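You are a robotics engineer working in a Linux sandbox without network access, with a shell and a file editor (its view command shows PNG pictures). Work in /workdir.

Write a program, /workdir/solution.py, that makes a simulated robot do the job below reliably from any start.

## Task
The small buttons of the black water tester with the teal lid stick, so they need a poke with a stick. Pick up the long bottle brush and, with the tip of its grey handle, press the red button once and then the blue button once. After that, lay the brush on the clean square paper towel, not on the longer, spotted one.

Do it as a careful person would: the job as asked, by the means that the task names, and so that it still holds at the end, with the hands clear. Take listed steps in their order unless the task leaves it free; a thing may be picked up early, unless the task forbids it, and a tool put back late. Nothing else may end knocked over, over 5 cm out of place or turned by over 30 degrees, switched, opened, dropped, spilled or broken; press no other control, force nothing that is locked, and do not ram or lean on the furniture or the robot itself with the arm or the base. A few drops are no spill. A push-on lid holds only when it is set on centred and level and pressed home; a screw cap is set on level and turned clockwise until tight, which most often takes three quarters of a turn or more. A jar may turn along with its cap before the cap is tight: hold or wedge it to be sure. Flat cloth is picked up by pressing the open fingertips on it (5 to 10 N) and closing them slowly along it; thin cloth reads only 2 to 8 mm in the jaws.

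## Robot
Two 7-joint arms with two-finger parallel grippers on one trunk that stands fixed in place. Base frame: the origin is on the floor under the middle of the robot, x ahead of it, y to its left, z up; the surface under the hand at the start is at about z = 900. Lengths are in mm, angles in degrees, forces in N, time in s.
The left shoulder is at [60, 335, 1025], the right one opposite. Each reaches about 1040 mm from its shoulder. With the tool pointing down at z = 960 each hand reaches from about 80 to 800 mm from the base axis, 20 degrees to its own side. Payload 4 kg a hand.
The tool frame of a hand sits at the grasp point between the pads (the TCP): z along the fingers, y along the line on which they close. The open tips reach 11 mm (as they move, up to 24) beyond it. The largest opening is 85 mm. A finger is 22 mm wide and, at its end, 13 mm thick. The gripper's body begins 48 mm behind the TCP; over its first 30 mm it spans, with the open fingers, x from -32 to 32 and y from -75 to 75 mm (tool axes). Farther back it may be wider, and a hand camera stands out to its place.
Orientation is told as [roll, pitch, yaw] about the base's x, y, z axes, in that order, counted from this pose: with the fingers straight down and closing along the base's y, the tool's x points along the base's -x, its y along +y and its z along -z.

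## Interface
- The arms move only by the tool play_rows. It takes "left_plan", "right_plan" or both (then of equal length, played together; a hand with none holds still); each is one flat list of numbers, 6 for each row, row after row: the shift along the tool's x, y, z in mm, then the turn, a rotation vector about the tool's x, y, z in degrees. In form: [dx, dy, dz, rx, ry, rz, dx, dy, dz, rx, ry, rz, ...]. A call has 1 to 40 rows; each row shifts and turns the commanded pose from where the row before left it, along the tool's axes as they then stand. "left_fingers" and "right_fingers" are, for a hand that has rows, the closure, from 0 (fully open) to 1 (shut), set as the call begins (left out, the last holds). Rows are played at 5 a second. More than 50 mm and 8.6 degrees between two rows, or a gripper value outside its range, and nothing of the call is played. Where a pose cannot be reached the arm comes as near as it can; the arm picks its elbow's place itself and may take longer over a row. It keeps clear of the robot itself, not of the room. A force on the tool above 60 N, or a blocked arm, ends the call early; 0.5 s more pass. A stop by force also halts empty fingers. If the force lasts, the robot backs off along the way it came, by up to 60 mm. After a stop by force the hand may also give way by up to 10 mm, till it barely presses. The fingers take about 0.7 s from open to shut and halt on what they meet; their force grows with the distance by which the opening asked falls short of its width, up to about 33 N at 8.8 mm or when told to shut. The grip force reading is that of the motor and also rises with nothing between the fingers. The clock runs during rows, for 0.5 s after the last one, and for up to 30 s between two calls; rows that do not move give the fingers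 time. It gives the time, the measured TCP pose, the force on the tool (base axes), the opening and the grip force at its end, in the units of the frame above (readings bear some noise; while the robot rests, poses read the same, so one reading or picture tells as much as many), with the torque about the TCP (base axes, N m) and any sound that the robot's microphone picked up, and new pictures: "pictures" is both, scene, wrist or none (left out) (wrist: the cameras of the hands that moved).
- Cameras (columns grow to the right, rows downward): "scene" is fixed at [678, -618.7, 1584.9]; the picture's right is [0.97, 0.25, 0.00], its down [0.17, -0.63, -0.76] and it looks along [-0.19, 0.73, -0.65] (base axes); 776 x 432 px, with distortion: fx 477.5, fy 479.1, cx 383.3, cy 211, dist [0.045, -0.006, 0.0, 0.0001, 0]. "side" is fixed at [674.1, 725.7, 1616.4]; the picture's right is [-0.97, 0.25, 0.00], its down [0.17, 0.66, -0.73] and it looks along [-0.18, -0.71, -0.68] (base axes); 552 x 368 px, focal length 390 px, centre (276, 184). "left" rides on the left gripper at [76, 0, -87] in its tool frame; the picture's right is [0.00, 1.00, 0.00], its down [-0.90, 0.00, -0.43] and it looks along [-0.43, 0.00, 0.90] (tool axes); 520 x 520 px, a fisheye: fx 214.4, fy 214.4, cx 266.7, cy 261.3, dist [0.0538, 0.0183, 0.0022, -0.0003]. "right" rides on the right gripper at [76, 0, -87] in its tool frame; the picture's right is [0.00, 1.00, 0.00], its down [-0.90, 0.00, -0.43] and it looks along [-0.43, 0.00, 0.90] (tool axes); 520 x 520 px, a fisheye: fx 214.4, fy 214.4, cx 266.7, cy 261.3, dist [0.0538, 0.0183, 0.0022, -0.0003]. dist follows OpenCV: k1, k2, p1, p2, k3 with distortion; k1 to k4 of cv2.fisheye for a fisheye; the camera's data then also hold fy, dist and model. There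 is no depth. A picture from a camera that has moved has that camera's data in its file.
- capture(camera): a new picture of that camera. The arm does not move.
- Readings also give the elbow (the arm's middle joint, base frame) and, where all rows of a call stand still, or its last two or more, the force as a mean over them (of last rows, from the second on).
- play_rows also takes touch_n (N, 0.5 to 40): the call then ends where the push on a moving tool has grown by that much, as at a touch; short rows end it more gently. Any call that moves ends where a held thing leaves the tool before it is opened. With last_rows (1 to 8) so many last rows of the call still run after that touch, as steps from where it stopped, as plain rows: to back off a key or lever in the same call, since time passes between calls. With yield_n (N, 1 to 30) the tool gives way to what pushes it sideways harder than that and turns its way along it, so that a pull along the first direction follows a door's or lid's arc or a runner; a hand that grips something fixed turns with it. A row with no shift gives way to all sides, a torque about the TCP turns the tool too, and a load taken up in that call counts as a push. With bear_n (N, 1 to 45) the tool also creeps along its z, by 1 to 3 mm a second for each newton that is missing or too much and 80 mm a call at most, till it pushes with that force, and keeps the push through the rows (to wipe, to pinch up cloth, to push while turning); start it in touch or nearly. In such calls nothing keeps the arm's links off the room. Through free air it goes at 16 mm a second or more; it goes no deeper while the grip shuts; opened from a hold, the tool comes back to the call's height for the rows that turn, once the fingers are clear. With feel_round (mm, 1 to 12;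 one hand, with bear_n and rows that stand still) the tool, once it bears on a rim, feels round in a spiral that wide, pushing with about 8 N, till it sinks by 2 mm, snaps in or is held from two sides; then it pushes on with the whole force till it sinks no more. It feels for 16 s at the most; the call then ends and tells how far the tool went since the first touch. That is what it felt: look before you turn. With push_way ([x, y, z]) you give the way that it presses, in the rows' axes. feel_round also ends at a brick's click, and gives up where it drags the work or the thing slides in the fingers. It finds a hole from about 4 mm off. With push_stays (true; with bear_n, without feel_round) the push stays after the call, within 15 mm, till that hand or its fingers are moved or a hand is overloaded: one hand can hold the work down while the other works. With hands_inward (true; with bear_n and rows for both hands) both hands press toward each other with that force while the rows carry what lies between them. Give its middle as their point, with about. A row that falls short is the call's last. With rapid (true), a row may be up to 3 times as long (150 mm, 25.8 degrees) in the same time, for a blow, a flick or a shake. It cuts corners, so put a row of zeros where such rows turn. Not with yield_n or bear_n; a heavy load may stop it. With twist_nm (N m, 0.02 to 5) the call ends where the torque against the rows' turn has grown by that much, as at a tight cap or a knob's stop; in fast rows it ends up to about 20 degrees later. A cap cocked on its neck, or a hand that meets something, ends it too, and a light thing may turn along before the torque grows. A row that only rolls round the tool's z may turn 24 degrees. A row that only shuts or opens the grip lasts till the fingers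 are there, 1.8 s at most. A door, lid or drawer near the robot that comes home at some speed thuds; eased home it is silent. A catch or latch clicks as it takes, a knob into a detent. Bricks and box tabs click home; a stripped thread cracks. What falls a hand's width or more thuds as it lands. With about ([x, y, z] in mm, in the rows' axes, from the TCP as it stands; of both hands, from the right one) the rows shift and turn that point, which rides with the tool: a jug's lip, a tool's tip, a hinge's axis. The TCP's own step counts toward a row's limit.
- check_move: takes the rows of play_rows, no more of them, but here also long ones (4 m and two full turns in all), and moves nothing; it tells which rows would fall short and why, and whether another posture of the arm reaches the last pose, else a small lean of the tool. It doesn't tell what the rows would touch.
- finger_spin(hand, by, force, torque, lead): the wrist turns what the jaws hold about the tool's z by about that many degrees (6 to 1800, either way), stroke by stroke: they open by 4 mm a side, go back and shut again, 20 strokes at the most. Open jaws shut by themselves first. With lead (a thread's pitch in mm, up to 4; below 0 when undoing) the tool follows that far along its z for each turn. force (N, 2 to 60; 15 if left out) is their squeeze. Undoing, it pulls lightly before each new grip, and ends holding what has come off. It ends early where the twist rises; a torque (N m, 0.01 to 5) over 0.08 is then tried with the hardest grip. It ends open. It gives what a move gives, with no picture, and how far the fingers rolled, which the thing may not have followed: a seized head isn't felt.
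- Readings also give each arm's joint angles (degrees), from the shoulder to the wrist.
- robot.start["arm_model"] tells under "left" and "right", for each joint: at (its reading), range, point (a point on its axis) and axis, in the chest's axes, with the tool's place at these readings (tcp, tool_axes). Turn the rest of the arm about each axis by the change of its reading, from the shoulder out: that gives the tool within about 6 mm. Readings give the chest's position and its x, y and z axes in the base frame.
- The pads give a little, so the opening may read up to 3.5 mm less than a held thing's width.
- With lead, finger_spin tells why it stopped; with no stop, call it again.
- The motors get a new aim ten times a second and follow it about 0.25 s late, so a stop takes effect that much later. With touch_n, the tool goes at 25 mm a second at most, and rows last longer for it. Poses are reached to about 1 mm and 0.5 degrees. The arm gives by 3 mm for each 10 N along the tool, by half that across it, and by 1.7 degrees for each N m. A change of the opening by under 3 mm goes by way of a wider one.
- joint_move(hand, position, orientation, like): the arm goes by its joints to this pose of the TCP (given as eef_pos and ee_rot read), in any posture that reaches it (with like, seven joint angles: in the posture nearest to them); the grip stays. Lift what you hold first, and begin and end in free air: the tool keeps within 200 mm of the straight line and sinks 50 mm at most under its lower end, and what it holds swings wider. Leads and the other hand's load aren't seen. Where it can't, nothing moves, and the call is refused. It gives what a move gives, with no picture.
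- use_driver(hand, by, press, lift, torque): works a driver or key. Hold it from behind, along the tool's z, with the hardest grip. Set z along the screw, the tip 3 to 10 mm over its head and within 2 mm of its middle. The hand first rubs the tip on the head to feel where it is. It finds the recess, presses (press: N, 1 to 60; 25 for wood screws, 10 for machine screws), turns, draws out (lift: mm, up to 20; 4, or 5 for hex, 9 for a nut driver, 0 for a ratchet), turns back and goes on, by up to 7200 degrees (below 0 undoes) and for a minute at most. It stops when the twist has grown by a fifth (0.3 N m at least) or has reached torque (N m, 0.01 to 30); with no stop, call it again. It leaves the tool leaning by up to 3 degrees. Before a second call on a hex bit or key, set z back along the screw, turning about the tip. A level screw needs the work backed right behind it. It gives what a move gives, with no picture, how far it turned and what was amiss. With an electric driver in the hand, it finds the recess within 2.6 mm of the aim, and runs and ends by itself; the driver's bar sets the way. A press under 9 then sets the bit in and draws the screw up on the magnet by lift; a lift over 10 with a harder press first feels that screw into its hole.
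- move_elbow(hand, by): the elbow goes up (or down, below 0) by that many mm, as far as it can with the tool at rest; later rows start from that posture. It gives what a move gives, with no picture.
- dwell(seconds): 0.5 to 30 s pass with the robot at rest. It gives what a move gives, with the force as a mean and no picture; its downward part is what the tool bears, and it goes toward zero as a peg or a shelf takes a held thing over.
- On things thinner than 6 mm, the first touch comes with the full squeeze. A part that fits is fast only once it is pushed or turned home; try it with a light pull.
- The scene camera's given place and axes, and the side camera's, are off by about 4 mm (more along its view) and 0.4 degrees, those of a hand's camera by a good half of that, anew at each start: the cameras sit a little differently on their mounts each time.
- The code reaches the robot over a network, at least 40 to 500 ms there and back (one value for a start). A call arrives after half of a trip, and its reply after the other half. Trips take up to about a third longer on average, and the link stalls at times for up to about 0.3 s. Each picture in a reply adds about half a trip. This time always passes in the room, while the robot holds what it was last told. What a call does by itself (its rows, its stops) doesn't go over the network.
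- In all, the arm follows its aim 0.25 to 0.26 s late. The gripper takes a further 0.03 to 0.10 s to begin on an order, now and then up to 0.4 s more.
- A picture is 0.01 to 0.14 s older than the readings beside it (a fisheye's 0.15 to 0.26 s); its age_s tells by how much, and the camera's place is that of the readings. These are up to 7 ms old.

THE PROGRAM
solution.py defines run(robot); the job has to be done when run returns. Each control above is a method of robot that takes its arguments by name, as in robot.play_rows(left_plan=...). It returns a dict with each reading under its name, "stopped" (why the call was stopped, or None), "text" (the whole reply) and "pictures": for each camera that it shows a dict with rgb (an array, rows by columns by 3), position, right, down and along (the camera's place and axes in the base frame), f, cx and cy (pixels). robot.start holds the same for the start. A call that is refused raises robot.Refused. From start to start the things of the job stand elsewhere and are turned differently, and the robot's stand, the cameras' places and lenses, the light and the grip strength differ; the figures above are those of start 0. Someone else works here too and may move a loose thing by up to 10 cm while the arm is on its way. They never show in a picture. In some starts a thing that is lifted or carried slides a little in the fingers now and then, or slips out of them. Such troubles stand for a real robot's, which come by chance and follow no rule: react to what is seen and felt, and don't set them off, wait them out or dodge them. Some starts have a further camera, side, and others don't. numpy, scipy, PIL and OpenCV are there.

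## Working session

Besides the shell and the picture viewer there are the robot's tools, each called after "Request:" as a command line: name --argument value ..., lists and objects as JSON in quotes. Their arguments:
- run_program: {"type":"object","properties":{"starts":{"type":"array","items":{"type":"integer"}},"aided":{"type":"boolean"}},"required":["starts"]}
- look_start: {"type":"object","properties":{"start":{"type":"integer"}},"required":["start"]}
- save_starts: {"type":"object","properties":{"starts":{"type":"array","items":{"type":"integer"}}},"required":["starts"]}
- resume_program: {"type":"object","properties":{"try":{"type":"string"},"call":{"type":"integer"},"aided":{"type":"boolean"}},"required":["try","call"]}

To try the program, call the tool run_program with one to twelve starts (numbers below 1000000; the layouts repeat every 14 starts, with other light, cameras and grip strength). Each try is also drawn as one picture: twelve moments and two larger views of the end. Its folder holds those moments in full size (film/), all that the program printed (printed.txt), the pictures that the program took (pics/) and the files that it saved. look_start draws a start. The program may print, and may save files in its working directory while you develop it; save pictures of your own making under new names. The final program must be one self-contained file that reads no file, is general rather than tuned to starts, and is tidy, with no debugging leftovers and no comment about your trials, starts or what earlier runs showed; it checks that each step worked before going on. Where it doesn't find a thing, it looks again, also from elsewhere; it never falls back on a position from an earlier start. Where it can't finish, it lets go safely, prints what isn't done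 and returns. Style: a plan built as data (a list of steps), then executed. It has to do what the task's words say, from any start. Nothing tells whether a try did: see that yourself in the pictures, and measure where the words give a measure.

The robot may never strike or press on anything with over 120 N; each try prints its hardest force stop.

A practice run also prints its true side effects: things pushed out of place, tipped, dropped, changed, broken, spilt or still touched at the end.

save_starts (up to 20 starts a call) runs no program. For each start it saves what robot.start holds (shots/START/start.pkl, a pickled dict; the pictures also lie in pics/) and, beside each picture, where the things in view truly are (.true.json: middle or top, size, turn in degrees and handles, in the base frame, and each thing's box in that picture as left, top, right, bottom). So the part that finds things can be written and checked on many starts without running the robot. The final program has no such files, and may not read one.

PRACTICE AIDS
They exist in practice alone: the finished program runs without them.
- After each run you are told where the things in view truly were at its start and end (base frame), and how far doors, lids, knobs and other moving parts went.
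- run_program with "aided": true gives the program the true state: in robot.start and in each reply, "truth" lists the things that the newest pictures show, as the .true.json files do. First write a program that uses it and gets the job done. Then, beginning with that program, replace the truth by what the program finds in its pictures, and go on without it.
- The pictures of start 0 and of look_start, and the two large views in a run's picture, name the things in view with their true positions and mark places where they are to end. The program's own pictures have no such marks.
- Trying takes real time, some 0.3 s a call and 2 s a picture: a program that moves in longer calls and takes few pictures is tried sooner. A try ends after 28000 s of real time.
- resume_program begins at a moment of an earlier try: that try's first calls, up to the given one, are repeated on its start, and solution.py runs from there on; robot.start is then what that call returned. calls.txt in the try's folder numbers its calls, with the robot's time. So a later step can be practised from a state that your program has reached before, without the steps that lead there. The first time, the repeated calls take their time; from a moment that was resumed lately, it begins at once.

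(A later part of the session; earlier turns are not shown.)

```bash
cd /workdir && ls && wc -l src/* *.py && cat src/a_head.py src/b_view.py
```

```text
a.txt
b.txt
data.py
e1.py
e10.py
e11.py
e12.py
e13.py
e2.py
e3.py
e4.py
e5.py
e6.py
e7.py
e8.py
e9.py
e9h.py
geo.py
kin.py
lib0.py
m0.png
m1.png
m2.png
mont.py
pics
runs
sheet.py
shots
solution.py
src
start0
t1.py
t2.py
t3.py
t4.py
t5.py
t6.py
t7.py
t8.py
t9.py
tab.py
vis.py
z.png
z.py
z2.png
   81 src/a_head.py
  121 src/b_view.py
  149 src/c_brush.py
   26 data.py
   46 e1.py
    8 e10.py
    7 e11.py
   10 e12.py
    7 e13.py
   79 e2.py
   86 e3.py
   17 e4.py
   15 e5.py
   22 e6.py
   18 e7.py
   30 e8.py
    7 e9.py
   37 e9h.py
   42 geo.py
   13 kin.py
   59 lib0.py
   13 mont.py
    9 sheet.py
  103 solution.py
   19 t1.py
   12 t2.py
   12 t3.py
   24 t4.py
   23 t5.py
   16 t6.py
   12 t7.py
   11 t8.py
   20 t9.py
   16 tab.py
    9 vis.py
    7 z.py
 1186 total
"""Press the water tester's red and blue buttons with the bottle brush, then lay it on the clean towel.

The left hand holds the brush by its handle, with the hand camera on the bristles' side. The
right hand serves as a movable camera, and fetches the brush where the left cannot reach it.
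Lengths are in mm, angles in degrees, forces in N; places are in the base frame.
"""
from dataclasses import dataclass, replace
from functools import cached_property
from itertools import combinations, product

import cv2
import numpy as np
from scipy import ndimage
from scipy.spatial.transform import Rotation

UP = np.array([0.0, 0.0, 1.0])
COUNTER_Z = 900.0
WORK_AREA = ((240.0, 1000.0), (-480.0, 720.0))

# The brush, measured along its axis from the tip of the handle.
HANDLE_PROFILE = ((0, 3, 8, 15, 35, 55, 80, 107), (0, 6.5, 9.5, 10.8, 12, 12, 10.6, 7.5))
HANDLE_LENGTH = 107.0
WIRE_END = 200.0
BRUSH_LENGTH = 330.0
BRISTLE_RADIUS = 30.0
GRIP_AT = 67.0
REST_TIP_HEIGHT = 8.7
REST_SLOPE = 4.8

# The tester and the towel.
BUTTON_HEIGHT = 69.0
RED_TO_BLUE = 43.0
RED_TO_GREEN = 50.0
RED_TO_LID = (76.0, 83.0, 42.0)
TOWEL_SIDE = 220.0


class Failed(Exception):
    """A step cannot be finished."""


class BrushLost(Exception):
    """The brush is no longer properly in the hand."""


def unit(vector):
    return vector / np.linalg.norm(vector, axis=-1, keepdims=True)


def wrap(angle):
    return (angle + 180.0) % 360.0 - 180.0


def direction(heading, slope=0.0):
    """Unit vector(s) with this compass heading that rise by slope."""
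    heading, slope = np.broadcast_arrays(np.radians(heading), np.radians(slope))
    return np.stack([np.cos(heading) * np.cos(slope), np.sin(heading) * np.cos(slope), np.sin(slope)], -1)


def heading_of(vector):
    return float(np.degrees(np.arctan2(vector[1], vector[0])))


def ramp(value, zero, one):
    return np.clip((value - zero) / (one - zero), 0.0, 1.0)


def steps(reach, step):
    return np.arange(-reach, reach + step / 2, step)


def plane(area, z, step):
    """Grid of points at height z; rows run along x, columns along y."""
    x, y = np.meshgrid(np.arange(*area[0], step), np.arange(*area[1], step), indexing="ij")
    return np.stack([x, y, np.full_like(x, z)], -1)


def around(point, reach):
    return (point[0] - reach, point[0] + reach), (point[1] - reach, point[1] + reach)


# ---------------------------------------------------------------- pictures

def blur(image, sigma):
    return cv2.GaussianBlur(image, (0, 0), sigma)


def gradient_spread(image, sigma):
    """Strength of the local gradients along their weakest and their strongest direction."""
    dx, dy = (cv2.Sobel(image, cv2.CV_32F, *order) / 8 for order in ((1, 0), (0, 1)))
    xx, xy, yy = (blur(part, sigma) for part in (dx * dx, dx * dy, dy * dy))
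    mean, swing = (xx + yy) / 2, np.hypot((xx - yy) / 2, xy)
    return np.sqrt(np.maximum(mean - swing, 0.0)), np.sqrt(mean + swing)


class View:
    """One picture with its camera. For a hand camera, opening tells where the fingers hide it."""

    CAMERA_IN_TOOL = np.array([76.0, 0.0, -87.0])
    CAMERA_AXES_IN_TOOL = np.array([[0.0, 1.0, 0.0], [-0.903, 0.0, -0.429], [-0.429, 0.0, 0.903]])

    def __init__(self, picture, opening=None):
        self.rgb = np.ascontiguousarray(picture["rgb"], np.uint8)
        self.position = np.array(picture["position"], float)
        self.axes = np.array([picture[name] for name in ("right", "down", "along")], float)
        self.focal = np.array([picture["f"], picture.get("fy", picture["f"])], float)
        self.centre = np.array([picture["cx"], picture["cy"]], float)
        self.fisheye = picture.get("model") == "fisheye"
        self.dist = np.array(picture.get("dist", np.zeros(5)), float)
        self.opening = opening

    def _bend(self, radius):
        """Lens model: distance from the picture's centre for an angle (fisheye) or its tangent."""
        k, square = self.dist, radius * radius
        terms = k[:4] if self.fisheye else (k[0], k[1], k[4])
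        return radius * np.polyval([*terms[::-1], 1.0], square)

    def project(self, points):
        local = (np.asarray(points) - self.position) @ self.axes.T
        off_axis = np.hypot(local[..., 0], local[..., 1]) + 1e-9
        angle = np.arctan2(off_axis, local[..., 2])
        radius = self._bend(np.minimum(angle, 1.6) if self.fisheye else np.tan(np.minimum(angle, 1.1)))
        return self.centre + self.focal * local[..., :2] * (radius / off_axis)[..., None]

    def _local_rays(self, pixels):
        offset = (np.asarray(pixels, float) - self.centre) / self.focal
        radius = np.linalg.norm(offset, axis=-1, keepdims=True) + 1e-9
        table = np.linspace(0.0, 1.7, 400)
        angle = np.interp(radius, self._bend(table), table if self.fisheye else np.arctan(table))
        return np.concatenate([offset / radius * np.sin(angle), np.cos(angle)], -1)

    def rays(self, pixels):
        return self._local_rays(pixels) @ self.axes

    def on_level(self, pixels, z):
        rays = self.rays(pixels)
        return self.position + rays * (z - self.position[2]) / np.minimum(rays[..., 2:], -1e-3)

    def pixel_size(self, point):
        return float(np.linalg.norm(point - self.position) / self.focal[0])

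    def sample(self, image, points):
        """Values of an image of this view at a two-dimensional array of points; 0 outside it."""
        pixels = self.project(points).astype(np.float32)
        return cv2.remap(image, pixels[..., 0], pixels[..., 1], cv2.INTER_LINEAR)

    @cached_property
    def clear(self):
        """1 where the picture shows the room rather than the lens rim or the camera's own hand."""
        clear = np.ones(self.rgb.shape[:2], bool)
        if self.opening is not None:
            rows, columns = np.indices(clear.shape)
            rays = self._local_rays(np.stack([columns, rows], -1)) @ self.CAMERA_AXES_IN_TOOL
            reach = rays / np.maximum(-rays[..., :1], 1e-3)
            near, far = (self.CAMERA_IN_TOOL + reach * (self.CAMERA_IN_TOOL[0] - x) for x in (12.0, -12.0))
            beside = (np.abs(far[..., 1]) > self.opening / 2 - 2.0) & (np.abs(near[..., 1]) < 80.0)
            fingers = beside & (near[..., 2] < 22.0 - 1.2 * (np.abs(near[..., 1]) - self.opening / 2 - 18.0).clip(0))
            lens = np.hypot(columns - self.centre[0], rows - self.centre[1]) < 0.49 * len(clear)
            clear = lens & ~fingers & (near[..., 2] > -46.0)
        return clear.astype(np.float32)

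    @cached_property
    def tones(self):
        """Log brightness, blueness and greenness; their differences do not depend on the light."""
        red, green, blue = cv2.split(np.log(self.rgb.astype(np.float32) + 8.0))
        return cv2.merge([(red + green + blue) / 3, blue - red, green - (red + blue) / 2])

    @cached_property
    def speckle(self):
        """Log strength of the texture that runs all ways; straight edges and shading have none."""
        return np.log(gradient_spread(self.tones[..., 0], 1.3)[0] + 0.001)

    @cached_property
    def contrast(self):
        """Brightness, blueness, greenness and speckle of each pixel against the counter near it."""
        cues = np.dstack([blur(self.tones, 1.0), self.speckle])
        points = plane(((380.0, 850.0), (-250.0, 500.0)), COUNTER_Z, 10.0)
        seen = self.sample(cues, points)[self.sample(self.clear, points) > 0.99]
        usual = np.median(seen if len(seen) else cues.reshape(-1, 4), axis=0)
        weight = (np.abs(cues - usual) < (0.35, 0.1, 0.05, 0.8)).all(-1) * self.clear
        total, share = (cv2.blur(cv2.blur(part, (45, 45)), (45, 45))
                        for part in ((cues - usual) * weight[..., None], weight))
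        return cues - usual - total / (share[..., None] + 0.01)

    @cached_property
    def handle_like(self):
        """0 to 1: smooth, about as bright as the counter and a little bluer."""
        bright, blue, green, speckle = cv2.split(self.contrast)
        grey = (ramp(bright, -0.9, -0.65) * ramp(bright, 0.36, 0.24)
                * ramp(blue, 0.3, 0.22) * ramp(np.abs(green), 0.09, 0.06))
        bluer, smoother = ramp(blue, 0.005, 0.04), ramp(speckle, -0.15, -0.7)
        return (self.clear * grey * (bluer + smoother + 2 * bluer * smoother) / 4).astype(np.float32)

    @cached_property
    def bare(self):
        """0 to 1: looks like the counter, a soft shadow on it or white paper."""
        bright, blue, green, _ = cv2.split(blur(self.contrast, 1.0))
        colourless = ramp(np.abs(blue), 0.1, 0.05) + ramp(bright, 0.15, 0.3) * ramp(np.abs(blue), 0.22, 0.15)
        return (self.clear * ramp(bright, -0.6, -0.35) * np.minimum(colourless, 1.0)
                * ramp(np.abs(green), 0.06, 0.035)).astype(np.float32)
```

```bash
cd /workdir && cat src/c_brush.py vis.py data.py
```

```text
# ---------------------------------------------------------------- finding the brush

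@dataclass
class Brush:
    """The handle's tip, the unit axis from there to the bristles, and how well a picture fitted."""
    tip: np.ndarray
    axis: np.ndarray
    score: float = 0.0

    def at(self, length):
        return self.tip + length * self.axis

    @property
    def heading(self):
        return heading_of(self.axis)


def lying(point, length, heading):
    """A brush at rest on the counter with the part at this length over the point."""
    axis = direction(heading, REST_SLOPE)
    tip = point - length * axis
    return Brush(np.array([tip[0], tip[1], COUNTER_Z + REST_TIP_HEIGHT]), axis)


def outline_pieces():
    """Short pieces of the handle's outline as (length, offset) points, just inside and outside."""
    inner, outer = [], []
    for side in (-1, 1):
        for start in np.arange(10.0, 100.0, 16.0):
            length = np.linspace(start + 1, start + 15, 6)
            radius = np.interp(length, *HANDLE_PROFILE)
            inner.append(np.c_[length, side * (radius - 1.8)])
            outer.append(np.c_[length, side * (radius + 1.8)])
        angle = np.radians(np.linspace(8, 65, 6))
        rim = np.c_[-np.cos(angle), side * np.sin(angle)]
        inner.append((10.0, 0.0) + 8.0 * rim)
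        outer.append((10.0, 0.0) + 12.0 * rim)
        offset = side * np.linspace(3.5, 6.5, 6)
        inner.append(np.c_[np.full(6, HANDLE_LENGTH - 3), offset])
        outer.append(np.c_[np.full(6, HANDLE_LENGTH + 3), offset])
    return np.array([inner, outer])


def lattice(lengths, offsets):
    return np.stack(np.meshgrid(lengths, offsets, indexing="ij"), -1)


OUTLINE = outline_pieces()
WIRE = lattice(np.linspace(HANDLE_LENGTH + 6, WIRE_END - 4, 32), (-6.0, -1.3, 0.0, 1.3, 6.0))
CORE = lattice(np.linspace(18, 100, 12), (-5.0, 0.0, 5.0))
FLANKS = lattice(np.linspace(18, 100, 12), (-21.0, -16.0, 16.0, 21.0))
TONE_WEIGHTS = np.array([1.0, 2.0, 2.0], np.float32)


class Guesses:
    """Many guesses at the brush's pose, rated together against one view."""

    def __init__(self, view, tips, axes):
        self.view, self.tips, self.axes = view, tips, axes
        self.across = unit(np.cross(axes, tips - view.position))

    def read(self, image, marks):
        """Image values at (length, offset) marks, offsets being taken across the line of sight."""
        flat = marks.reshape(-1, 2)
        points = self.tips[:, None] + flat[:, :1] * self.axes[:, None] + flat[:, 1:] * self.across[:, None]
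        return self.view.sample(image, points).reshape(len(points), *marks.shape[:-1], -1)

    def edges(self):
        """0 to 1 for each piece of the outline."""
        inner, outer = np.moveaxis(self.read(self.view.tones, OUTLINE).mean(3), 1, 0)
        seen = self.read(self.view.clear, OUTLINE[1, :, 3])[..., 0]
        return seen * np.tanh(np.linalg.norm((inner - outer) * TONE_WEIGHTS, axis=-1) / 0.2)

    def wire(self):
        """0 to 1: a thin line that differs from both its sides."""
        profile = self.read(self.view.tones, WIRE).reshape(len(self.tips), 4, -1, 5, 3).mean(2) * TONE_WEIGHTS
        left, right = (np.linalg.norm(profile[:, :, 1:4] - profile[:, :, [side]], axis=-1) for side in (0, 4))
        seen = self.read(self.view.clear, WIRE[4::8, 2])[..., 0]
        return (seen * np.tanh(np.minimum(left, right).mean(-1) / 0.15)).mean(1)

    def body(self):
        """Up to 1: handle-like inside the outline and not beside it."""
        core, flanks = (self.read(self.view.handle_like, marks).mean((1, 2, 3)) for marks in (CORE, FLANKS))
        return core - flanks

    def best(self, scores):
        index = int(np.argmax(scores))
        return Brush(self.tips[index], self.axes[index], float(scores[index]))


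def fit_lying(view, brush):
    """The best fitting pose on the counter near a guess."""
    for grid in ((steps(40.0, 4.0), steps(15.0, 3.0), steps(8.0, 2.0)),
                 (steps(3.0, 1.0), steps(2.0, 1.0), steps(1.5, 0.5))):
        along, aside, turned = (part.ravel() for part in np.meshgrid(*grid))
        axes = direction(brush.heading + turned, REST_SLOPE)
        grips = (brush.at(GRIP_AT) + along[:, None] * direction(brush.heading)
                 + aside[:, None] * direction(brush.heading + 90))
        guesses = Guesses(view, grips - GRIP_AT * axes, axes)
        brush = guesses.best(0.45 * guesses.body() + 0.35 * guesses.edges().mean(1) + 0.2 * guesses.wire())
    return brush


def bristle_map(view, area):
    """0 to 1 on a 2 mm grid: colourless, and coarser than the counter in all directions."""
    points = plane(area, COUNTER_Z + BRISTLE_RADIUS, 2.0)
    seen = view.sample(view.clear, points) > 0.99
    weakest, strongest = gradient_spread(blur(view.sample(view.tones, points)[..., 0], 1.1), 3.0)
    coarse = np.log(weakest + 0.0005)
    filled = np.where(seen, coarse, np.median(coarse[seen]) if seen.any() else 0.0)
    usual = cv2.resize(ndimage.percentile_filter(filled[::6, ::6], 40, 15), coarse.shape[::-1])
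    bright, blue, green, _ = cv2.split(np.abs(blur(view.sample(view.contrast, points), 2.5)))
    colourless = ramp(bright, 0.55, 0.4) * ramp(blue, 0.1, 0.06) * ramp(green, 0.05, 0.03)
    return seen * colourless * ramp(coarse - usual, 0.2, 0.7) * ramp(weakest / (strongest + 1e-6), 0.3, 0.5)


def merged_maps(views, area):
    """How handle-like, bristle-like and bare the area looks from above, on a 4 mm grid."""
    low, high = (plane(area, COUNTER_Z + height, 4.0) for height in (13.0, BRISTLE_RADIUS))
    totals = sum(np.dstack([view.sample(view.handle_like, low), bristle_map(view, area)[::2, ::2],
                            view.sample(view.bare, low)]) for view in views)
    counts = sum(np.dstack([view.sample(view.clear, points) for points in (low, high, low)]) for view in views)
    return (totals / np.maximum(counts, 1.0)).astype(np.float32)


def band_mean(image, first, last, inner, outer):
    """For a handle's tip at each cell of a 4 mm grid: the mean between two lengths and two offsets."""
    offset = np.abs(steps(40.0, 4.0))[None]
    across = (offset >= inner) & (offset <= outer)
    bands = cv2.blur(cv2.filter2D(image, -1, across / across.sum()), (1, (last - first) // 4))
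    return np.roll(bands, -((first + last) // 8), axis=0)


def spot_brush(views, area=WORK_AREA):
    """The pose with most of a handle, on bare ground, and of bristles in line with it."""
    maps = merged_maps(views, area)
    corner, size = np.min(area, 1), np.ptp(area, 1)
    grid = plane(around((0.0, 0.0), np.linalg.norm(size) / 2), 0.0, 4.0)
    found = []
    for heading in np.arange(-180.0, 180.0, 5.0):
        tips = grid @ np.array([direction(heading), direction(heading + 90), UP]) + [*(corner + size / 2), 0.0]
        cells = ((tips[..., :2] - corner) / 4.0).astype(np.float32)
        handle, bristles, bare = cv2.split(cv2.remap(maps, cells[..., 1], cells[..., 0], cv2.INTER_LINEAR))
        bar = (band_mean(handle, 10, 100, 0, 6) - 1.5 * band_mean(handle, 10, 100, 18, 30)).clip(0)
        tuft = (band_mean(bristles, 205, 315, 0, 22) - band_mean(bristles, 120, 190, 0, 22) / 2).clip(0)
        score = (bar + 0.3 * tuft + 3 * bar * tuft) * band_mean(bare, 0, 180, 18, 38) ** 2
        cell = np.unravel_index(np.argmax(score), score.shape)
        found.append(replace(lying(tips[cell], 0.0, heading), score=float(score[cell])))
    return max(found, key=lambda brush: brush.score)
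import glob
exec(''.join(open(f).read() for f in sorted(glob.glob('/workdir/src/[a-e]_*.py'))))
OPEN=dict(start=85,survey=85,park=85,hover=85,low=63,down=63,end=47,lost=85)
def mkview(e):
    c=e['cam']
    if c not in('left','right'): return View(e['pic'])
    w=e['read'].get(c+'_gripper_width')
    if w is None: w=85 if c=='right' else OPEN.get(e['tag'],24)
    return View(e['pic'],w)
from geo import *
def things(tr):
    tr=tr['things'] if isinstance(tr,dict) else tr
    return {t['name']:t for t in tr}
def U(h): a=np.radians(h); return np.array([np.cos(a),np.sin(a),0])
def groups(pattern,tag):
    """lists of log entries taken at one moment"""
    for f in sorted(glob.glob(f'/workdir/runs/{pattern}/log.pkl')):
        L=pickle.load(open(f,'rb')); g=[]
        for e in L+[dict(tag=None)]:
            if e['tag']==tag and e['cam'] not in [x['cam'] for x in g]: g.append(e)
            elif g:
                T={}
                for x in g: T.update(things(x['truth']) if x['truth'] else {})
                yield f.split('/')[-2],g,T
                g=[e] if e['tag']==tag else []
def brush(T):
    t=T['bottle brush']; h=np.array(t['handles'][0]); d=np.array(t['centre'])-h
    yaw=t['yaw'] if t['tilt']<8 else np.degrees(np.arctan2(d[1],d[0]))
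    return h,yaw
def shots(ids):
    for i in ids:
        s=load(i); T=truth(i)
        yield f'shot{i}',[dict(tag='start',cam=c,pic=p,read=s) for c,p in s['pictures'].items()],T
def cases(pat,tag):
    return shots(range(20)) if pat=='shots' else groups(pat,tag)
```

```bash
cd /workdir && cat lib0.py e3.py
```

```text
import numpy as np, cv2, pickle
from scipy.spatial.transform import Rotation as Rot
DOWN=np.diag([-1.,1,-1])
def frame(head,pitch):
    """x toward head, z down; pitch raises x and swings z toward head"""
    return Rot.from_euler('ZY',[head,-pitch],degrees=True).as_matrix()@np.diag([1.,-1,-1])
class Bot:
    def __init__(s,robot):
        s.r=robot; s.last=robot.start; s.n=0; s.log=[]
        s.head={}
        for h in('left','right'):
            p,R=s.pose(h); hd=np.degrees(np.arctan2(R[0,1],-R[1,1]))
            s.head[h]=hd if np.sign(hd)==(-1 if h=='left' else 1) else hd-360*np.sign(hd)
    def pose(s,h):
        return np.array(s.last[h+'_eef_pos'],float),Rot.from_euler('xyz',s.last[h+'_ee_rot'],degrees=True).as_matrix()@DOWN
    def hp(s,h):
        p,R=s.pose(h); hd=np.degrees(np.arctan2(R[0,1],-R[1,1]))
        hd+=360*round((s.head[h]-hd)/360)
        return hd,np.degrees(np.arctan2(R[2,0],-R[2,2]))
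    def rows(s,h,pos,head,pitch,mm=40,deg=7.5):
        p,R=s.pose(h); h0,t0=s.hp(h); pos=np.array(pos,float)
        n=max(1,int(np.ceil(max(np.linalg.norm(pos-p)/mm,np.hypot(head-h0,pitch-t0)/deg))))
        out=[];p0=p
        for k in range(1,n+1):
            f=k/n;q=p0+f*(pos-p0);Q=frame(h0+f*(head-h0),t0+f*(pitch-t0))
            out.append(np.r_[R.T@(q-p),Rot.from_matrix(R.T@Q).as_rotvec(degrees=True)]);p,R=q,Q
        return out
    def go(s,h,pos,head=None,pitch=None,mm=40,deg=7.5,tag='',**kw):
        h0,t0=s.hp(h)
        head=h0 if head is None else head; pitch=t0 if pitch is None else pitch
        rows=s.rows(h,pos,head,pitch,mm,deg)
        if 'fingers' in kw: kw[h+'_fingers']=kw.pop('fingers')
        for k in range(0,len(rows),40):
            s.last=s.r.play_rows(**{h+'_plan':[float(x) for x in np.ravel(rows[k:k+40])]},**kw)
            if s.last['stopped']: break
        s.head[h]=head
        s.rep(h,tag,pos)
        return s.last
    def still(s,h,n=4,tag='',**kw):
        if 'fingers' in kw: kw[h+'_fingers']=kw.pop('fingers')
        s.last=s.r.play_rows(**{h+'_plan':[0.]*6*n},**kw); s.rep(h,tag)
    def rep(s,h,tag,pos=None):
        L=s.last
        ex=[l for l in L['text'].split('\n') if not l.startswith(('left_','right_','chest','clock'))]
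        print(f"[{L['clock']}] {tag} {h} p={L[h+'_eef_pos']} want={None if pos is None else np.round(pos,1)} hp={np.round(s.hp(h),1)} F={L[h+'_force']} T={L[h+'_wrist_torque']} w={L[h+'_gripper_width']} gf={L[h+'_gripper_force']} q={L[h+'_joint angles']} stop={L['stopped']} {ex}")
    def snap(s,tag,cams):
        out={}
        for c in cams:
            r=s.r.capture(camera=c); out[c]=r['pictures'][c]
            tr=r.get('truth')
            s.log.append(dict(tag=tag,cam=c,pic=out[c],truth=tr,read={k:v for k,v in s.last.items() if k not in('pictures','truth')}))
            for t in (tr['things'] if isinstance(tr,dict) else tr or []):
                if t['name'] in('bottle brush','power button','zero button'): print('    ',tag,c,{k:v for k,v in t.items() if k not in('box','axis','moves','shut_open')})
        return out
    def dump(s): pickle.dump(s.log,open('log.pkl','wb'))
def things(rep):
    tr=rep['truth']; tr=tr['things'] if isinstance(tr,dict) else tr
    return {t['name']:t for t in tr}
def wrap(a): return (a+180)%360-180
import builtins
_f=open('dev.txt','w')
def print(*a): builtins.print(*a,file=_f,flush=True)
SH={'left':np.array([60,335,1025.]),'right':np.array([60,-335,1025.])}
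def U(h): a=np.radians(h); return np.array([np.cos(a),np.sin(a),0])
class Lost(Exception): pass
def run(robot):
    b=Bot(robot); b.T=things(robot.start); b.held=False
    for c,p in robot.start['pictures'].items(): b.log.append(dict(tag='start',cam=c,pic=p,truth=robot.start['truth'],read={k:v for k,v in robot.start.items() if k not in('pictures','truth')}))
    def rep(h,tag,pos=None):
        L=b.last; err=0 if pos is None else np.linalg.norm(np.array(L[h+'_eef_pos'])-pos)
        if tag: print(f"[{L['clock']}] {tag} {h} err={err:.1f} hp={np.round(b.hp(h),1)} w={L[h+'_gripper_width']} q={np.round(L[h+'_joint angles']).astype(int)} {L.get('heard','')} {(L['stopped'] or '')[:70]}")
        if b.held and (L['left_gripper_width']<10 or 'held thing' in (L['stopped'] or '')): b.held=False; print('LOST',tag,L['left_eef_pos']); raise Lost
    b.rep=rep
    def snap(tag,cams):
        for c in cams:
            r=robot.capture(camera=c); tr=things(r); b.T.update(tr)
            b.log.append(dict(tag=tag,cam=c,pic=r['pictures'][c],truth=r['truth'],read={k:v for k,v in r.items() if k not in('pictures','truth')}))
            if 'bottle brush' in tr and c==cams[0]:
                t=tr['bottle brush']; p,R=b.pose('left'); h=np.array(t['handles'][0]); d=R.T@(np.array(t['centre'])-h)
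                print('    ',tag,'handle',h,t['yaw'],t['tilt'],'in tool',(R.T@(h-p)).round(1),'ang',np.degrees(np.arctan2(d[2],d[0])).round(1),'towel',b.T['spare paper towel']['centre'])
    b.snap=snap; b.done=[]
    try:
        for k in range(4):
            try: go(b,robot); break
            except Lost:
                b.still('left',5,fingers=0); snap('lost',['left','scene'])
                p,R=b.pose('left'); b.go('left',[min(p[0],650),p[1],max(p[2],1130)],tag='clear')
    finally: b.dump()
def home(b,h,pos,hd,pit,like):
    e=Rot.from_matrix(frame(hd,pit)@DOWN).as_euler('xyz',degrees=True)
    b.last=b.r.joint_move(hand=h,position=pos,orientation=[float(x) for x in e],like=like); b.head[h]=hd; b.rep(h,'home',pos)
def grasp(b):
    t=b.T['bottle brush']; d=np.array(t['centre'])-t['handles'][0]; yaw=t['yaw'] if t['tilt']<20 else np.degrees(np.arctan2(d[1],d[0]))
    u=U(yaw); h=np.array(t['handles'][0])+u*15+[0,0,1.3]
    for tilt in (16,24,30):
        z=frame(yaw,-tilt)[:,2]; g=h-z*13.2/-z[2]
        w=g-z*309.5+[0,0,30]
        if np.linalg.norm(w-SH['left'])<695: break
    az=np.degrees(np.arctan2(w[1]-335,w[0]-60))+10
    return g,az+wrap(yaw-az),tilt,z
def go(b,robot):
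    fixed=[c for c in('scene','side') if c in robot.start['pictures']]
    home(b,'right',[400,-200,1160],15,22,[20,-9,0,97,0,72,0]); home(b,'left',[420,220,1150],0,24,[18,-5,0,95,0,70,-18]); b.still('left',1)
    b.snap('survey',['left','right']+fixed)
    b.go('right',[330,-480,1200],45,45,tag='park'); b.snap('park',['right'])
    for k in range(4):
        g,hd,tilt,z=grasp(b)
        r=robot.check_move(left_plan=[float(x) for x in np.ravel(b.rows('left',g-z*130,hd,-tilt,100,25))]); print(r['text'])
        b.go('left',g-z*130,hd,-tilt,tag='hover'); b.still('left',1); b.snap('hover',['left'])
        if np.linalg.norm(grasp(b)[0]-g)>6: print('MOVED hover');continue
        b.go('left',g-z*55,tag='low',mm=20,fingers=.25); b.still('left',1); b.snap('low',['left'])
        if np.linalg.norm(grasp(b)[0]-g)>6: print('MOVED low');b.go('left',g-z*130,tag='back'); continue
        b.go('left',g,hd,-tilt,mm=15,touch_n=6,tag='down'); b.snap('down',['left'])
        if np.linalg.norm(grasp(b)[0]-g)>6: print('MOVED down');b.go('left',g-z*130,tag='back'); continue
        break
    b.still('left',5,fingers=1,tag='close'); b.snap('closed',['left']); b.held=True
    red=np.array(b.T['power button']['handles'][0]); blue=np.array(b.T['zero button']['handles'][0])
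    b.go('left',g+[0,0,25],mm=10,tag='lift'); b.snap('lift',['left'])
    mid=np.array([red[0]-270,red[1]+10,1040]); 
    b.go('left',mid-U(hd)*98,mm=30,tag='lift2'); b.snap('mid',['left'])
    pit=90-tilt-4.8; H=-40
    b.go('left',mid-U(H)*60+[0,0,20],H,0,tag='turn'); b.snap('turn',['left'])
    b.last=robot.move_elbow(hand='left',by=200); b.rep('left','elbow')
    R=frame(H,pit); tip=R.T@np.array([0,0,-67.])+[0,0,13.2/np.cos(np.radians(tilt))]
    if len(b.done)<2:
        b.go('left',red+[-140,70,50]-R@tip,H,pit,tag='stage')
        b.go('right',red+[-95,-110,60],50,75,tag='watch'); b.still('right',1); b.snap('stage',['right','left'])
        for n,B in(('red',red),('blue',blue)):
            if n in b.done: continue
            b.go('left',B+[0,0,30]-R@tip,H,pit,mm=25,tag='over'); b.still('left',1); b.snap('over',['right','left'])
            b.go('left',B+[0,0,12]-R@tip,H,pit,mm=10,tag='near'); b.snap('near',['right'])
            b.go('left',B+[0,0,-14]-R@tip,H,pit,mm=1.5,touch_n=6,tag='touch'); print('   F',b.last['left_force'],'tipz',(b.pose('left')[0]+R@tip)[2].round(1)); b.snap('touch',['right'])
            b.done.append(n)
            b.go('left',B+[0,0,35]-R@tip,H,pit,mm=15,tag='off'); b.snap('off',['right'])
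        b.go('left',red+[-140,70,50]-R@tip,H,pit,tag='away')
        b.go('right',[400,-150,1150],55,50,tag='park')
    tw=np.array(b.T['spare paper towel']['centre'])
    b.go('left',[tw[0]-40,tw[1]-30,1070],-48,0,tag='towel');b.still('left',1); b.snap('towel',['left','right']+fixed)
    tw=np.array(b.T['spare paper towel']['centre'])
    hd=-48;u=U(hd); z=frame(hd,-tilt)[:,2]
    g=tw-u*(165-67)+[0,0,14.3]-z*13.2/-z[2]
    b.go('left',g+[0,0,40],hd,-tilt,tag='overtowel'); b.snap('overtowel',['left','right'])
    b.go('left',g+[0,0,-4],mm=2.5,touch_n=3,tag='set'); b.snap('set',['left']); b.held=False
    b.still('left',5,fingers=.45,tag='open')
    b.go('left',g+[0,0,190],hd,0,tag='up'); b.still('left',1); b.snap('end',['left']+fixed)
```

```bash
cd /workdir && cat e9h.py e13.py geo.py t2.py t6.py mont.py sheet.py kin.py; ls runs | head -80; cat t7.py t8.py t9.py
```

```text
def project(p,P):
    d=np.asarray(P,float)-p['position']; x,y,z=d@np.asarray(p['right']),d@np.asarray(p['down']),d@np.asarray(p['along']); k=p['dist']
    r=np.hypot(x,y)+1e-9; t=np.arctan2(r,z); t2=t*t; s=t*(1+t2*(k[0]+t2*(k[1]+t2*(k[2]+t2*k[3]))))/r
    return np.stack([p['cx']+p['f']*x*s,p['cy']+p.get('fy',p['f'])*y*s],-1).astype(np.float32)
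class X:
    def __init__(s,robot,H):
        s.r=robot; b=s.b=Bot(robot); b.rep=lambda *a:None; b.last=robot.dwell(seconds=.5); b.head={'left':-40,'right':50}
        s.T=things(robot.capture(camera='right')); s.B=np.array(s.T['power button']['handles'][0]); s.H=H
        b.go('left',b.pose('left')[0]+[0,0,30]); b.go('right',s.B+[-70,-160,70],58,75); s.lit(); s.to(40); s.lit(); s.to(30); s.s=s.lit(); print(b.last['left_joint angles'])
    def lit(s):
        r=s.r.capture(camera='right'); p=r['pictures']['right']; s.T=things(r)
        Y,Z=np.meshgrid(np.arange(10,-60,-1.),np.arange(5,27,1.)); uv=project(p,s.B+np.stack([Y*0+78,Y,Z],-1))
        t=s.T['bottle brush']; h=np.array(t['handles'][0]); u=np.array(t['centre'])-h; u/=np.linalg.norm(u); q,R=s.b.pose('left'); s.tip=R.T@(h-52*u-q); s.ax=R.T@u
        return int((cv2.remap(p['rgb'],uv[...,0],uv[...,1],1)[...,1]>130).sum()>60)
    def to(s,h):
        pit=90+np.degrees(np.arctan2(s.ax[2],s.ax[0])); s.R=frame(s.H,pit)
        s.play([float(v) for v in np.ravel(s.b.rows('left',s.B+[0,0,h]-s.R@s.tip,s.H,pit,25,6))]+[0.]*12)
    def rows(s,v,n): return [float(x) for x in list(s.R.T@np.array(v,float)/n)+[0,0,0]]*n
    def play(s,r,**kw): s.b.last=s.r.play_rows(left_plan=r,**kw)
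    def n(s): return (s.b.last.get('heard') or '').count('click')
    def cycle(s,h,mode):
        s.to(h); c0=s.n(); down,kw=mode()
        s.play(down,**kw); c1=s.n(); F=s.b.last['left_force'][2]
        s.play(s.rows([0,0,20],2)); c2=s.n(); v=s.lit(); ok=v!=s.s; s.s=v
        return (('.' if ok else 'D') if (c0,c1,c2)==(0,1,0) else f"[{c0}{c1}{c2}{'t' if ok else 'n'}]"),F
    def scan(s,modes,n):
        res={k:[] for k in modes}
        try:
            for i in range(n):
                for k,(h,mode) in modes.items(): res[k].append(s.cycle(h,mode))
        finally:
            for k,r in res.items(): print(k,''.join(a for a,_ in r),np.percentile([f for _,f in r],[0,50,100]))
            print(s.b.last['left_joint angles'],s.b.hp('left'))
    def swing(s,d,n,radius=None):
        p,R=s.b.pose('left'); tip=p+R@s.tip; v=tip-[60,335,1025]; v[2]=0; L=np.linalg.norm(v); ax=np.cross([0,0,1],v)/L
        w=ax*d/n/(radius or L); shift=np.array([0,0,-d/n])+np.cross(w,p-tip)
        return [float(x) for x in np.r_[R.T@shift,np.degrees(R.T@w)]]*n
def run(robot):
    x=X(robot,-40)
    for f in (lambda:x.rows([0,0,-20],4),lambda:x.swing(20,4),lambda:x.swing(20,4,550)):
        x.to(30); q=np.array(x.b.last['left_joint angles']); x.play(f()+[0.]*12); print((np.array(x.b.last['left_joint angles'])-q).round(1))
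    x.scan({'slow':(4,lambda:(x.rows([0,0,-11],5)+[0.]*6,{})),
            'slow-rot':(4,lambda:(x.swing(11,5)+[0.]*6,{})),
            'slow-rot550':(4,lambda:(x.swing(11,5,550)+[0.]*6,{}))},36)
import pickle,json,glob,numpy as np,cv2
def load(i): return pickle.load(open(f'/workdir/shots/{i}/start.pkl','rb'))
def truth(i):
    T={}
    for f in glob.glob(f'/workdir/shots/{i}/pics/*.true.json'):
        for t in json.load(open(f))['things']: T[t['name']]=t
    return T
def project(p,P):
    d=np.asarray(P,float)-p['position']
    x,y,z=d@np.asarray(p['right']),d@np.asarray(p['down']),d@np.asarray(p['along'])
    k=p.get('dist')
    if p.get('model')=='fisheye':
        r=np.hypot(x,y)+1e-9; t=np.arctan2(r,z); t2=t*t
        s=t*(1+t2*(k[0]+t2*(k[1]+t2*(k[2]+t2*k[3]))))/r
        u,v=x*s,y*s
    else:
        u,v=x/z,y/z
        if k is not None:
            r2=u*u+v*v; s=1+r2*(k[0]+r2*(k[1]+r2*k[4]))
            u,v=u*s+2*k[2]*u*v+k[3]*(r2+2*u*u), v*s+k[2]*(r2+2*v*v)+2*k[3]*u*v
    return np.stack([p['cx']+p['f']*u,p['cy']+p.get('fy',p['f'])*v],-1)
def ray(p,uv):
    uv=np.asarray(uv,float)
    K=np.array([[p['f'],0,p['cx']],[0,p.get('fy',p['f']),p['cy']],[0,0,1]])
    q=uv.reshape(-1,1,2)
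    if p.get('model')=='fisheye': n=cv2.fisheye.undistortPoints(q,K,np.array(p['dist'],float))
    else: n=cv2.undistortPoints(q,K,np.array(p.get('dist',[0]*5),float))
    n=n.reshape(uv.shape)
    d=n[...,:1]*p['right']+n[...,1:]*p['down']+p['along']
    return d/np.linalg.norm(d,axis=-1,keepdims=True)
def onz(p,uv,z):
    d=ray(p,uv); return p['position']+d*((z-p['position'][2])/d[...,2:])
def ortho(p,x0,x1,y0,y1,z,res=1.0):
    X,Y=np.meshgrid(np.arange(x0,x1,res),np.arange(y0,y1,res),indexing='ij')
    uv=project(p,np.stack([X,Y,np.full_like(X,z)],-1)).astype(np.float32)
    return cv2.remap(p['rgb'],uv[...,0],uv[...,1],cv2.INTER_CUBIC)
def tri(ps,uvs):
    A=0;b=0
    for p,uv in zip(ps,uvs):
        d=ray(p,uv); M=np.eye(3)-np.outer(d,d); A=A+M; b=b+M@p['position']
    return np.linalg.solve(A,b)
def save(n,a): cv2.imwrite(n,np.ascontiguousarray(a[...,::-1]) if a.ndim==3 else a)
import sys,time
from data import *
from vis import *
pat,tag=sys.argv[1:3]; cams=sys.argv[3].split(',') if len(sys.argv)>3 else None
for n,g,T in cases(pat,tag):
    if 'bottle brush' not in T: continue
    h,yaw=brush(T); t0=time.time()
    vs=[mkview(e) for e in g if not cams or e['cam'] in cams]
    if not vs: continue
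    f=spot_brush(vs); d=f.at(52)-h; t1=time.time()
    q=fit_lying(vs[0],f); e=q.at(52)-h
    print(n[4:],tag,f'{f.score:.2f} al {d@U(yaw):5.1f} as {d@U(yaw+90):5.1f} yaw {wrap(f.heading-yaw):5.1f} | {q.score:.2f} al {e@U(yaw):5.1f} as {e@U(yaw+90):5.1f} yaw {wrap(q.heading-yaw):5.1f} t {t1-t0:.1f} {time.time()-t1:.1f}')
import sys,time
from data import *
from vis import *
rng=np.random.default_rng(0)
for tag in sys.argv[1:]:
  for n,g,T in cases('00[234]_*',tag):
    g=[e for e in g if e['cam']=='left']
    if not g or 'bottle brush' not in T: continue
    h,yaw=brush(T); v=mkview(g[0]); b=lying(h,52,yaw)
    cam=v.position-h
    q=fit_lying(v,b); e=q.at(52)-h; G=Guesses(v,q.tip[None],q.axis[None])
    bad=[]
    for k in range(25):
        a=rng.uniform(0,360) if k>7 else yaw+180*(k%2)+rng.normal()*4; d=rng.uniform(25,100); p=lying(h+U(a)*d,52,yaw+rng.normal()*4); f=fit_lying(v,p); m=f.at(67)-p.at(67)
        if abs(m@U(yaw))<16 and abs(m@U(yaw+90))<7: bad.append(f.score)
    print(n[4:],tag,f'cam {cam@U(yaw):4.0f} {cam@U(yaw+90):4.0f} {cam[2]:4.0f} | {q.score:.2f} b {G.body()[0]:.2f} e {G.edges().mean():.2f} w {G.wire()[0]:.2f} al {e@U(yaw):5.1f} as {e@U(yaw+90):5.1f} yaw {wrap(q.heading-yaw):5.1f} | false {max(bad+[0]):.2f}')
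import sys
from data import *
pat,tag,cam=sys.argv[1:4]; k=int(sys.argv[4]) if len(sys.argv)>4 else 0
ims=[];seen={}
for n,g,T in groups(pat,tag):
    seen[n]=seen.get(n,-1)+1
    if k>=0 and seen[n]!=k: continue
    for e in g:
        if e['cam']==cam:
            a=cv2.resize(e['pic']['rgb'],(520,520)).copy(); cv2.putText(a,n,(3,18),0,.6,(255,255,0),1); ims.append(a)
ims=ims[:int(sys.argv[5]) if len(sys.argv)>5 else 9]
while len(ims)%3: ims.append(ims[0]*0)
save('z.png',np.vstack([np.hstack(ims[j:j+3]) for j in range(0,len(ims),3)]))
import sys
from geo import *
L=pickle.load(open(sys.argv[1]+'/log.pkl','rb'))
if len(sys.argv)<3: print([(i,e['tag'],e['cam']) for i,e in enumerate(L)]); sys.exit()
ims=[]
for i in map(int,sys.argv[2].split(',')):
    a=cv2.resize(L[i]['pic']['rgb'],(520,520)).copy(); cv2.putText(a,f"{i} {L[i]['tag']} {L[i]['cam']}",(3,18),0,.6,(255,255,0),1); ims.append(a)
while len(ims)%3: ims.append(ims[0]*0)
save('z.png',np.vstack([np.hstack(ims[j:j+3]) for j in range(0,len(ims),3)]))
from geo import *
from scipy.spatial.transform import Rotation as Rot
S=np.array([60,335,1025.])
for i in range(14):
    t=truth(i)['bottle brush'];a=np.radians(t['yaw']);u=np.array([np.cos(a),np.sin(a),0]);g=np.array(t['handles'][0])+u*15+[0,0,12]
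    out=[]
    for tilt in (-20,-10,0,10,20,30):
        w=g+309.5*(np.cos(np.radians(tilt))*np.array([0,0,1])+np.sin(np.radians(tilt))*u)
        out.append(round(np.linalg.norm(w-S)))
    az=np.degrees(np.arctan2(g[1]-335,g[0]-60))
    print(i,g.round(),t['yaw'],out,'j7',round((az-t['yaw']+180)%360-180))
m=load(0)['arm_model']['left']
P=np.array(m['point']);print(np.linalg.norm(P[3]-P[1]),np.linalg.norm(P[5]-P[3]),np.linalg.norm(np.array(m['tcp'])-P[5]))
002_start6
003_start0
003_start1
003_start2
003_start3
003_start4
003_start5
004_start10
004_start11
004_start12
004_start13
004_start3
004_start4
004_start5
004_start7
004_start8
004_start9
005_start13
006_start13
007_start13
008_start13
009_start13
010_start13
011_start13
012_start13
013_start4
014_start4
015_start4
016_start4
017_start4
018_start13
019_start13
from data import *
from vis import *
rows=[]
for run in ('004_start10','004_start11','004_start13'):
    L=pickle.load(open(f'runs/{run}/log.pkl','rb'))
    es=[e for e in L if e['cam']=='right' and e['tag'] in('over','off','touch')]
    rows.append(np.hstack([cv2.resize(e['pic']['rgb'][160:300,220:370],(260,243),interpolation=cv2.INTER_CUBIC) for e in es[:6]]))
for run in ('004_start10',):
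  for n,g,T in list(groups(run,'towel'))[:1]:
    c=T['spare paper towel']['centre']; print({k:v for k,v in T.items() if 'towel' in k})
    rows.append(np.hstack([mkview(e).sample(e['pic']['rgb'],plane(((c[0]-200,c[0]+600),(c[1]-260,c[1]+520)),900,2.)[::-1,::-1]) for e in g]))
save('z.png',np.vstack(rows))
from data import *
import os,re
for f in sorted(glob.glob('runs/*/log.pkl')):
    L=pickle.load(open(f,'rb')); d=os.path.dirname(f); out=[]
    for e in L:
        if e['cam']=='right' and e['tag'] in('touch','off'):
            a=e['pic']['rgb'][170:280,285:370].astype(int); out.append(int(((a[...,1]>150)&(a[...,2]>150)&(a[...,0]<a[...,1]-40)).sum()))
    print(d,out)
    if os.path.exists(d+'/dev.txt'):
        for l in open(d+'/dev.txt'):
            if ' touch left' in l or l.startswith('   F'): print('     ',l.strip()[:150])
from data import *
from vis import *
# display text centroid by triangulation: right 'off' view and scene/side/left 'towel' views
for run in ('004_start10','004_start11','004_start12','004_start3','004_start8'):
    L=pickle.load(open(f'runs/{run}/log.pkl','rb')); ps=[];uv=[]
    T={}
    for e in L: T.update(things(e['truth']) if e['truth'] else {})
    red=np.array(T['power button']['handles'][0])
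    last=[e for e in L if e['tag']=='off'][-1:]+[e for e in L if e['tag'] in('towel','overtowel')]
    for e in last:
        v=mkview(e); a=v.rgb.astype(int); m=(a[...,1]>170)&(a[...,2]>170)&(a[...,0]<a[...,1]-35)
        c=v.project(red+[80,-20,25]); r,cc=np.nonzero(m); k=np.hypot(cc-c[0],r-c[1])<45/v.pixel_size(red)
        if k.sum()>15: ps.append(e['pic']); uv.append([cc[k].mean(),r[k].mean()])
    print(run,len(ps),(tri(ps,uv)-red).round(1) if len(ps)>1 else None, {k:(np.array(T[k]['centre'])-red).astype(int).tolist() for k in('spare sample bottle','tablet tub') if k in T})
    v=mkview(last[0]); Y,Z=np.meshgrid(np.arange(60,-100,-.4),np.arange(70,-20,-.4)); 
    if run=='004_start10': save('z.png',np.hstack([v.sample(v.rgb,red+np.stack([np.full_like(Y,x),Y,Z],-1)) for x in(70,78,86)]))
for i in range(14):
    T=truth(i); 
    if 'power button' in T:
        red=np.array(T['power button']['handles'][0]); print(i,red,{k[:12]:(np.array(T[k]['centre'])-red).astype(int).tolist()[:2] for k in('spare sample bottle','tablet tub','pool thermometer','bottle brush') if k in T}, T['bottle brush']['yaw'])
```

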